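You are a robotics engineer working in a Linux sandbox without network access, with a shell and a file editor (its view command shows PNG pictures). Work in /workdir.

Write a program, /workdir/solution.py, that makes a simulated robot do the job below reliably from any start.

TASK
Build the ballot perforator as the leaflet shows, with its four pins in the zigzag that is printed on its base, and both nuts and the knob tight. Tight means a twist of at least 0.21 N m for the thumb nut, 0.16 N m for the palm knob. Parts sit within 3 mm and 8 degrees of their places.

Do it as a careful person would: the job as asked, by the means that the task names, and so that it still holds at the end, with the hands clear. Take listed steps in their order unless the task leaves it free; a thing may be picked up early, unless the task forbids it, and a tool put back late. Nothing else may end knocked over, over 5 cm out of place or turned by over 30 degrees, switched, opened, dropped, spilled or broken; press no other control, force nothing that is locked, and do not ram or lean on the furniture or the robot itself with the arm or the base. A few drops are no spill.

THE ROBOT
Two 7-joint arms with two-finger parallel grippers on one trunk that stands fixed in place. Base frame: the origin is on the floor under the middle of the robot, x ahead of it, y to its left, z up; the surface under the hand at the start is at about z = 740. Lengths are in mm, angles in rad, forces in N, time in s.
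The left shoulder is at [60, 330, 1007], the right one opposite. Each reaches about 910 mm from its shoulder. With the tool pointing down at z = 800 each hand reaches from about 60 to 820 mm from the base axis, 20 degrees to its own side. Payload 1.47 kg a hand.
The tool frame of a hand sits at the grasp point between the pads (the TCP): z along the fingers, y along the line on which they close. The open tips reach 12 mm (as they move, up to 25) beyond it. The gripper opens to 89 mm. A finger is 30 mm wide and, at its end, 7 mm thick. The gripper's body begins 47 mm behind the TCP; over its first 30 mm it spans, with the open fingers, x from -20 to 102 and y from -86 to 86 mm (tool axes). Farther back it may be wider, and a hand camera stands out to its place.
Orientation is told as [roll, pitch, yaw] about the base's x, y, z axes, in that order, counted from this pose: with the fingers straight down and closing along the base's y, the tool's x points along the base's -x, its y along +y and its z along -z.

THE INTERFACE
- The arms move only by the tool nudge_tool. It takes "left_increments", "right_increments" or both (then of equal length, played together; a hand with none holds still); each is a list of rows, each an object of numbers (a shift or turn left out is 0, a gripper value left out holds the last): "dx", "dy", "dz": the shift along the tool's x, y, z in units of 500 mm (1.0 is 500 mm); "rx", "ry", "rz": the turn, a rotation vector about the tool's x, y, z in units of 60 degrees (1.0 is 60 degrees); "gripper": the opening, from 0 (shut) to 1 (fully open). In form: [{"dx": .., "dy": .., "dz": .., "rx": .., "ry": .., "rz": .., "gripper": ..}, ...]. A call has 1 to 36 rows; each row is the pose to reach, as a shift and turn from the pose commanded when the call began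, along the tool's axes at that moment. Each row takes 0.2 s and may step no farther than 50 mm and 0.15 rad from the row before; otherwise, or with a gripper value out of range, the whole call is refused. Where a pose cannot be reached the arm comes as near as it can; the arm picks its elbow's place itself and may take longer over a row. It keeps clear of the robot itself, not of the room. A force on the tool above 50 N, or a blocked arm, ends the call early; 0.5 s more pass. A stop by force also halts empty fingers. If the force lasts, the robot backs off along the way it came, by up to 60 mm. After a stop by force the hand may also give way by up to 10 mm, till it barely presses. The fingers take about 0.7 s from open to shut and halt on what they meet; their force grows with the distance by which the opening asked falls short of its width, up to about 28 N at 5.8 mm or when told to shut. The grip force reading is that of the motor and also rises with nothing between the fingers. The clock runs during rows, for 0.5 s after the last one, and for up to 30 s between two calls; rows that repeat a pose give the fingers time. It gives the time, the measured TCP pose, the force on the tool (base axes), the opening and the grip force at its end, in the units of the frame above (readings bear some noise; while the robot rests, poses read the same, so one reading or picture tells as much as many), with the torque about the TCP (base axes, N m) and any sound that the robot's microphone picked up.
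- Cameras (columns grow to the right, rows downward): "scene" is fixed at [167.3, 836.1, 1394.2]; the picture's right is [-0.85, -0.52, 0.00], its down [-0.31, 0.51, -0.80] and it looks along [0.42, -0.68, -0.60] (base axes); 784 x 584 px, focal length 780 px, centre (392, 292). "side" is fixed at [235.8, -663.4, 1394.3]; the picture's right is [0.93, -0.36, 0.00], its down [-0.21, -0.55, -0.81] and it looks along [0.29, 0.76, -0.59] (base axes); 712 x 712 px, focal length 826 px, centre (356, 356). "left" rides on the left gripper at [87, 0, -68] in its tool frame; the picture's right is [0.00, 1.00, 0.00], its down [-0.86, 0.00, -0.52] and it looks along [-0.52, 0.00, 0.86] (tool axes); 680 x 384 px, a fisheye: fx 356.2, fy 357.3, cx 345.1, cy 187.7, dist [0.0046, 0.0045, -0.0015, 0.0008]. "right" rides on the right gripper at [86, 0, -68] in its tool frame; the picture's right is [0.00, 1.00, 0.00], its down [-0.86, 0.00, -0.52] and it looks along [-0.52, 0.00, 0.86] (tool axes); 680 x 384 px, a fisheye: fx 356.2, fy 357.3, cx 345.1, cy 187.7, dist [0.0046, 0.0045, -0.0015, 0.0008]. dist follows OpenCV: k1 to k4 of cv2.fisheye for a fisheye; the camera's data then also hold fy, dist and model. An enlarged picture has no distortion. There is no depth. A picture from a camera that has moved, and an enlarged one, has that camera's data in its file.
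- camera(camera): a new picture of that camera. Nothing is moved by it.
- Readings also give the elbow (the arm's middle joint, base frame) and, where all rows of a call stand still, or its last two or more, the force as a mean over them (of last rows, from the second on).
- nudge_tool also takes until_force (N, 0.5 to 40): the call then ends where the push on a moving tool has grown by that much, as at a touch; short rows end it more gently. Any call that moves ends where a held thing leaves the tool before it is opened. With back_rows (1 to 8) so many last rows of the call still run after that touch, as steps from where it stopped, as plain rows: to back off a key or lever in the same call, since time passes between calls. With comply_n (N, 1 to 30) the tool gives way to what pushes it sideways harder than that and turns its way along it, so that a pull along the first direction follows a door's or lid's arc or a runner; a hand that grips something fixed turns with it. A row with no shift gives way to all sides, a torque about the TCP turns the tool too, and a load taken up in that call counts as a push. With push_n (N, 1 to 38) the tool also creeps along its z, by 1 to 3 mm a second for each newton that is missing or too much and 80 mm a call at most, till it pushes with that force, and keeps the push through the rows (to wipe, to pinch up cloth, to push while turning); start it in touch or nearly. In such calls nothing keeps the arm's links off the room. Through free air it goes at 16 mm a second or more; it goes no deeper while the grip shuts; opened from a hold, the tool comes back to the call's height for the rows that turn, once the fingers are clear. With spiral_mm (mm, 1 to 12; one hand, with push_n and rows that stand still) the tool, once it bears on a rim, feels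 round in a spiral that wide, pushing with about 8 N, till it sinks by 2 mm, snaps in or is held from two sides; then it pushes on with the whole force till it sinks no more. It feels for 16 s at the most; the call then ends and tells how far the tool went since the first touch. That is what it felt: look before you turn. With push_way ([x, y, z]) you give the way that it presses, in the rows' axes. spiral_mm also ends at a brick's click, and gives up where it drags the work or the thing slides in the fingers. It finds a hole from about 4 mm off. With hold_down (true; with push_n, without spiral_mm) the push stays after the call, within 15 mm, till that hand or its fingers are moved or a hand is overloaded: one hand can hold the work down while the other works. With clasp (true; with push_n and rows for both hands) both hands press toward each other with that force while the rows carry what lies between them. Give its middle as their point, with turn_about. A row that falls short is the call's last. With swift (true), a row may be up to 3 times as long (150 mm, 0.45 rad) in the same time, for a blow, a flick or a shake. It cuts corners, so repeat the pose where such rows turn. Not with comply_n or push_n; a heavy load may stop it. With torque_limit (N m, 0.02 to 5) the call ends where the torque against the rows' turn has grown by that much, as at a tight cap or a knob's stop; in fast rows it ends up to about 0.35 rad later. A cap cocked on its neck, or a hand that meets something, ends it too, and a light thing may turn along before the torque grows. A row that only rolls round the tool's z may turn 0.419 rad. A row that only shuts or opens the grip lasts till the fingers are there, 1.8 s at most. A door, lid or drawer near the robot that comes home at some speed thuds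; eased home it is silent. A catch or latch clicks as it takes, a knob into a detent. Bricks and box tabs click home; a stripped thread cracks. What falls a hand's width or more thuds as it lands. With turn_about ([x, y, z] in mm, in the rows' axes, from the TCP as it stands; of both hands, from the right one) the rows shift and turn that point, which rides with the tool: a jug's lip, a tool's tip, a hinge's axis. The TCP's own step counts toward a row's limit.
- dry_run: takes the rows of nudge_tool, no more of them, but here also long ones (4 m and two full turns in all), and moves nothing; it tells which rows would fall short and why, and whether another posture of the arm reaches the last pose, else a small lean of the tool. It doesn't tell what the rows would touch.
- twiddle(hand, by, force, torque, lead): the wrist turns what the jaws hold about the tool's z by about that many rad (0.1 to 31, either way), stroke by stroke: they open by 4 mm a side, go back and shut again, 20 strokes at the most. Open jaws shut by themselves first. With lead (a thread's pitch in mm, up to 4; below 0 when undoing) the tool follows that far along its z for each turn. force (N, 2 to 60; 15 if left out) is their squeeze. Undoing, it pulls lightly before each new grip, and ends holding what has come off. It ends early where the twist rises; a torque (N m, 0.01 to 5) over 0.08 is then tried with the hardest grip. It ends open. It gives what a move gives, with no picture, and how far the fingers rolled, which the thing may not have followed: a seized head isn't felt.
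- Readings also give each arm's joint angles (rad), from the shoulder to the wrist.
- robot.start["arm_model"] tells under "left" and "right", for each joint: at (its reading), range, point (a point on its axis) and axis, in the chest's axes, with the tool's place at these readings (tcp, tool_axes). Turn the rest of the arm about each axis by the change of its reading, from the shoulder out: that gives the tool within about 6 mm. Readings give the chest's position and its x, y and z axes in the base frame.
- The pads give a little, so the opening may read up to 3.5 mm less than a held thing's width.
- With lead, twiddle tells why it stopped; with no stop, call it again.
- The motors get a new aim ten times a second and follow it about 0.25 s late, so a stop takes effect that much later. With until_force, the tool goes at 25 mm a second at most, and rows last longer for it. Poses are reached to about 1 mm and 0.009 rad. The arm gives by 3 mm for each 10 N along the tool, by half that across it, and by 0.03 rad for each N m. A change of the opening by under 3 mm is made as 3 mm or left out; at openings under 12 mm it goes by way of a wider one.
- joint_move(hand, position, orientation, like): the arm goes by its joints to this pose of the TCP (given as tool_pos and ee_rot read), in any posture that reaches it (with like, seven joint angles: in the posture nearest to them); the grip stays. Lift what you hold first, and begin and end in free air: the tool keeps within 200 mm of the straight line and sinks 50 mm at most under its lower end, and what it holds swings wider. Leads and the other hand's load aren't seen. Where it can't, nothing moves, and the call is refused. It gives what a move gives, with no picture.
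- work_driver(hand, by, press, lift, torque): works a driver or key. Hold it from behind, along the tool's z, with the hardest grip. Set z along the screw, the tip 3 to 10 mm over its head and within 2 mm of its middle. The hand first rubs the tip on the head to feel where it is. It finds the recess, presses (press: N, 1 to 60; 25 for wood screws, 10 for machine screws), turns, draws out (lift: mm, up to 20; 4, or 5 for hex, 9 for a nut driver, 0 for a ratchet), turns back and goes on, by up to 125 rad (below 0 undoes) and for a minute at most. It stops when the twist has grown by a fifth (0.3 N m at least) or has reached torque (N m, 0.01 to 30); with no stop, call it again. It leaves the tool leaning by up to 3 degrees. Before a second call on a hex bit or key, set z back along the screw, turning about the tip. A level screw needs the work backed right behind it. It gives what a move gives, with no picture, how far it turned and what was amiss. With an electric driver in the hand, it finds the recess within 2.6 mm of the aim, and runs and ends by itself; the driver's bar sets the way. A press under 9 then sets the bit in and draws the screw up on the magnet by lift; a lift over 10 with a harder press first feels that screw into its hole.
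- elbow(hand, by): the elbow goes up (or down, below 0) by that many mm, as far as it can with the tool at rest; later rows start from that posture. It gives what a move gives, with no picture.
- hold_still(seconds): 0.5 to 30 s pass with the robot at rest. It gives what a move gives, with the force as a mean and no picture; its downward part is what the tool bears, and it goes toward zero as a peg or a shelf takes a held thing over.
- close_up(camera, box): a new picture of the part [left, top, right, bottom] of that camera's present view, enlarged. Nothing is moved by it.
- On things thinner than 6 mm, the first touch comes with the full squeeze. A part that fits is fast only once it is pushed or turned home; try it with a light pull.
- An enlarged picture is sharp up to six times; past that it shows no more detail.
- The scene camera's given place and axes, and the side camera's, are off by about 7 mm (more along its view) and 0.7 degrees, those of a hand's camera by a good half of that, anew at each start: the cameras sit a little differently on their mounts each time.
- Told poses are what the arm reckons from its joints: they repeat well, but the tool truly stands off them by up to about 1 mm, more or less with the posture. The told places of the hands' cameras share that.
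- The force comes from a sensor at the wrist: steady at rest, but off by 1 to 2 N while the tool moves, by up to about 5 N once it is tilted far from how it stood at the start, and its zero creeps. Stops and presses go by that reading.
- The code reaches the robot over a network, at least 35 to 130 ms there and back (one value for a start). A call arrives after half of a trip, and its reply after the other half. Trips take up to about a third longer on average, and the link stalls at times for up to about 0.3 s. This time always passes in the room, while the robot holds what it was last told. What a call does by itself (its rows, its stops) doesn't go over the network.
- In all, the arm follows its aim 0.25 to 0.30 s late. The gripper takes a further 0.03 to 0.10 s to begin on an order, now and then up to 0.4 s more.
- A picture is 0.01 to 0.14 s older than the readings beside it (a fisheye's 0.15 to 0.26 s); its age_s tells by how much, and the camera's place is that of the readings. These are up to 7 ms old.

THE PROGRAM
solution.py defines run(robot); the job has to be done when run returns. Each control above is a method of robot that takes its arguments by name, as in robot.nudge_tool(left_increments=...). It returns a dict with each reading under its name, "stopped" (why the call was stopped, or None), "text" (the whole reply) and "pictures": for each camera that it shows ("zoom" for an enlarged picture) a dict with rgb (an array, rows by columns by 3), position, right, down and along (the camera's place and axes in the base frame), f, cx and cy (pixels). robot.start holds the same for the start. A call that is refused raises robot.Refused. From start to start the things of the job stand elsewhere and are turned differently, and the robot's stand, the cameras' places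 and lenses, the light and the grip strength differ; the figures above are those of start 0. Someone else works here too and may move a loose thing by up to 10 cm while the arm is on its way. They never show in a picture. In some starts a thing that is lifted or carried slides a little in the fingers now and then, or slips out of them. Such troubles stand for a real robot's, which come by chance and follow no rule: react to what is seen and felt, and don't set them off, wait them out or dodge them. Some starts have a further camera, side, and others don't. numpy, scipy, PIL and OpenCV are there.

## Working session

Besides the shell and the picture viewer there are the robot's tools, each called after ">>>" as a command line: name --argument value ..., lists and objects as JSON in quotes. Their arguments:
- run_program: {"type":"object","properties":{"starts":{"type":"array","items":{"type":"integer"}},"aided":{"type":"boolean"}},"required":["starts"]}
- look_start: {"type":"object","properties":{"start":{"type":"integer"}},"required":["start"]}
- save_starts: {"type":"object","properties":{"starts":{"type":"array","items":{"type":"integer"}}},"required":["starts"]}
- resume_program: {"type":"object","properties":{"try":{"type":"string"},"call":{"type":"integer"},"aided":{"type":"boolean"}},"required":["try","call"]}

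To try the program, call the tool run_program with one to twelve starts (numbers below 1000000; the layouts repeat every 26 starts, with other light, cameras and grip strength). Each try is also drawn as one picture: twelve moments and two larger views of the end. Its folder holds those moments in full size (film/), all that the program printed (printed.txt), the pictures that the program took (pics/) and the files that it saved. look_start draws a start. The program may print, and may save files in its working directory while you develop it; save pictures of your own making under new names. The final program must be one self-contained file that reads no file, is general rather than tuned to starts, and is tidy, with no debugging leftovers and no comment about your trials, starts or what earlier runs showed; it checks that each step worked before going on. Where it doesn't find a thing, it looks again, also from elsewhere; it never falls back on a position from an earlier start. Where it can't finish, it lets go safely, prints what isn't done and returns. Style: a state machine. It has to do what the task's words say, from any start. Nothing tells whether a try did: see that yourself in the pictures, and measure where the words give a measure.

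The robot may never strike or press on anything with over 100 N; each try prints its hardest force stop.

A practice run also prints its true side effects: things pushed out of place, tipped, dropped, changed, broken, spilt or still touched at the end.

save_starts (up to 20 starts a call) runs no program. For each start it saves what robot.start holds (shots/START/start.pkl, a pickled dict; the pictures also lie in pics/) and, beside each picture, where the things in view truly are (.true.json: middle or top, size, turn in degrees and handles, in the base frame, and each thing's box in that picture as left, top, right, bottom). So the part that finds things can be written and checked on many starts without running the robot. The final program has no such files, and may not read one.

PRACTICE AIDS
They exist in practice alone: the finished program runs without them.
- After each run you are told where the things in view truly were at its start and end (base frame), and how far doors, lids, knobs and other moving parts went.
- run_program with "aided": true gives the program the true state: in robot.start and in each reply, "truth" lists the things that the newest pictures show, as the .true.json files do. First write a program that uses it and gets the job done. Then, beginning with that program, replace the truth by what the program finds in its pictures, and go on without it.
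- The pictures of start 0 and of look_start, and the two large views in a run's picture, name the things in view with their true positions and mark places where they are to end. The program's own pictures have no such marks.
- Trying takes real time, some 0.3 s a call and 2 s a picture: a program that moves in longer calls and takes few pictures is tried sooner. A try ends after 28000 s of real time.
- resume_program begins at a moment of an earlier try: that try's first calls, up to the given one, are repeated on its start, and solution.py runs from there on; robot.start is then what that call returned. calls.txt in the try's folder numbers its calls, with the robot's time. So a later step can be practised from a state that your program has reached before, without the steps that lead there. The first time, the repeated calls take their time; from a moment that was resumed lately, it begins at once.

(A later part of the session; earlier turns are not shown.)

View /workdir/dev/zz062.png

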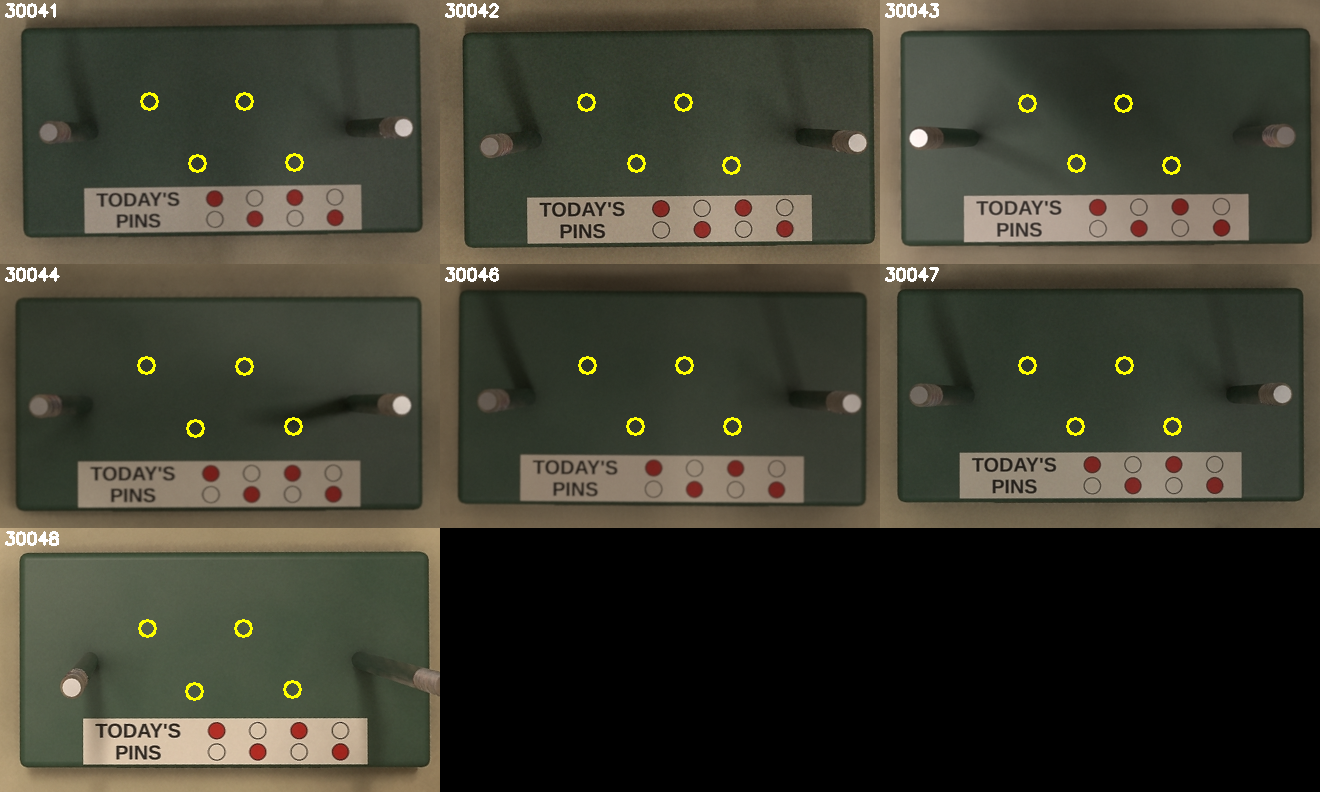

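```bash
cd /workdir && grep -n "def is_tight" -A48 solution.py | head -110; grep -n "def tighten" -A50 solution.py | head -90; python - <<'E'
import glob,cv2,numpy as np
rs=['runs/061_start30039','runs/061_start30040']+sorted(glob.glob('runs/062_*'))
T=[]
for r in rs:
    im=cv2.imread(sorted(glob.glob(r+'/film/*.png'))[-1]);im=cv2.resize(im,(392,292))
    cv2.putText(im,r[-5:],(4,18),0,0.6,(255,255,255),2);T.append(im)
while len(T)<12:T.append(T[0]*0)
cv2.imwrite('dev/ends062.png',np.vstack([np.hstack(T[i:i+4]) for i in (0,4,8)]))
E
```

```text
1533:def is_tight(kind, twists):
1534-    """Judges readings of the twist, in multiples of the mark. A nut has to stand still while the fingers skip over two flats."""
1535-    if twists[-1] > 2.5:
1536-        return True
1537-    if kind is KNOB:
1538-        return np.sum(twists > 1.4) >= 15
1539-    skips = signal.find_peaks(-twists, prominence=0.7, distance=7)[0][-3:]
1540-    return len(skips) == 3 and np.ptp(skips) * TWIST_STEP < 2.2 * FLAT and twists.max() > 1.1
1541-
1542-
1543-class Job:
1544-    """The state machine: each state is a method that does one step, checks it and returns the next state."""
1545-
1546-    def __init__(self, robot):
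1547-        self.link = Link(robot)
1548-        self.hands = [Hand(self.link, side) for side in HANDS]
1549-        self.hand = self.hands[0]
1550-        self.things, self.base = [], None  # what stands on the table, apart from the parts that are fitted
1551-        self.views = []  # the newest pictures of the whole table
1552-        self.blanks = []  # the places at which the part in turn was sought in vain
1553-        self.open_seats, self.filled = [], []
1554-        self.slack = []  # the filled seats whose nuts have yet to be tightened
1555-        self.part = self.seat = None  # the part in hand, and its seat from when it is over that
1556-        self.take = self.leave = None  # the ways to take it and to leave it
1557-        self.target, self.drop = None, 0.0  # its pose at its goal, and from how far above that it is let go
1558-        self.idle = 0.0  # the torque reading with no twist
1559-        self.pressed = False  # whether it has been pressed on since it was last gripped
1560-        self.attempts = self.detours = self.gripped_at = 0
1561-
1562-    def run(self):
1563-        state = self.survey
1564-        while state and self.attempts <= PATIENCE:
1565-            try:
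1566-                state = state()
1567-            except Setback as setback:
1568-                print(f"Setback: {setback}.")
1569-                self.attempts += 1
1570-                state = self.recover
1571-        self.finish()
1572-
1573-    # ------------------------------------------------------------------ helpers
1574-
1575-    def seated(self, seat):
1576-        return Thing(seat.kind, self.base.pose @ pose(seat.at))
1577-
1578-    def around(self, *left_out):
1579-        return [thing for thing in self.things if thing not in left_out] + [
1580-            self.seated(seat) for seat in self.filled if seat not in left_out]
1581-
2101:    def tighten(self):
2102-        hand, kind, centre, ground = self.hand, self.seat.kind, self.hand.held.middle, self.ground(self.seat)
2103-        if kind is NUT:  # its twist grows over a long way
2104-            hand.wind(centre, min(free_turn(hand, ground, hand.aim, centre, 1) / 2 + 0.1, 1.6), torque_limit=2.4 * TIGHT[NUT])
2105-        for twists in self.feel_twist():
2106-            if is_tight(kind, twists):
2107-                print(f"The {kind.name} stands a twist of {twists.max() * TIGHT[kind]:.2f} N m.")
2108-                return self.check_thread
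2109-        self.release_thread(0)
2110-        return self.regrip
2111-
2112-    def check_thread(self):
2113-        """A part that is tight above its seat has bound, and is wound back."""
2114-        hand, seat, centre = self.hand, self.seat, self.hand.held.middle
2115-        bound = self.height(hand.held) > 3.5
2116-        if bound:
2117-            hand.wind(centre, -free_turn(hand, self.ground(seat), hand.aim, centre, -1))
2118-        self.release_thread(40)
2119-        if bound:
2120-            raise Setback(f"the {seat.kind.name} binds above its seat")
2121-        return self.done
2122-
2123-    # ------------------------------------------------------------------ states: ending
2124-
2125-    def done(self):
2126-        """Ticks off a seat. The nuts are tightened once both are on."""
2127-        seat, self.seat, self.attempts, self.detours, self.blanks = self.seat, None, 0, 0, []
2128-        for hand in self.hands:
2129-            hand.arm.shunned.clear()
2130-        if seat in self.slack:
2131-            self.slack.remove(seat)
2132-        else:
2133-            print(f"Fitted: {seat.kind.name}.")
2134-            self.open_seats.remove(seat)
2135-            self.filled.append(seat)
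2136-            self.slack += [seat] if seat.kind is NUT else []
2137-        return self.choose
2138-
2139-    def empty_hand(self):
2140-        hand = self.hand
2141-        self.withdraw()
2142-        if hand.load:
2143-            goal = table_goal(self.ground(), hand.load.kind, hand.held.pose, 0)
2144-            self.leave = way_to_leave(hand, self.ground(), hand.load, goal)
2145-            if self.leave:
2146-                self.lay_down()
2147-            else:
2148-                hand.slide(raised(hand.aim, TABLE - hand.held.middle[2]), 5, until_force=4)
2149-                self.let_go(STANDOFF)
2150-
2151-    def finish(self):
```

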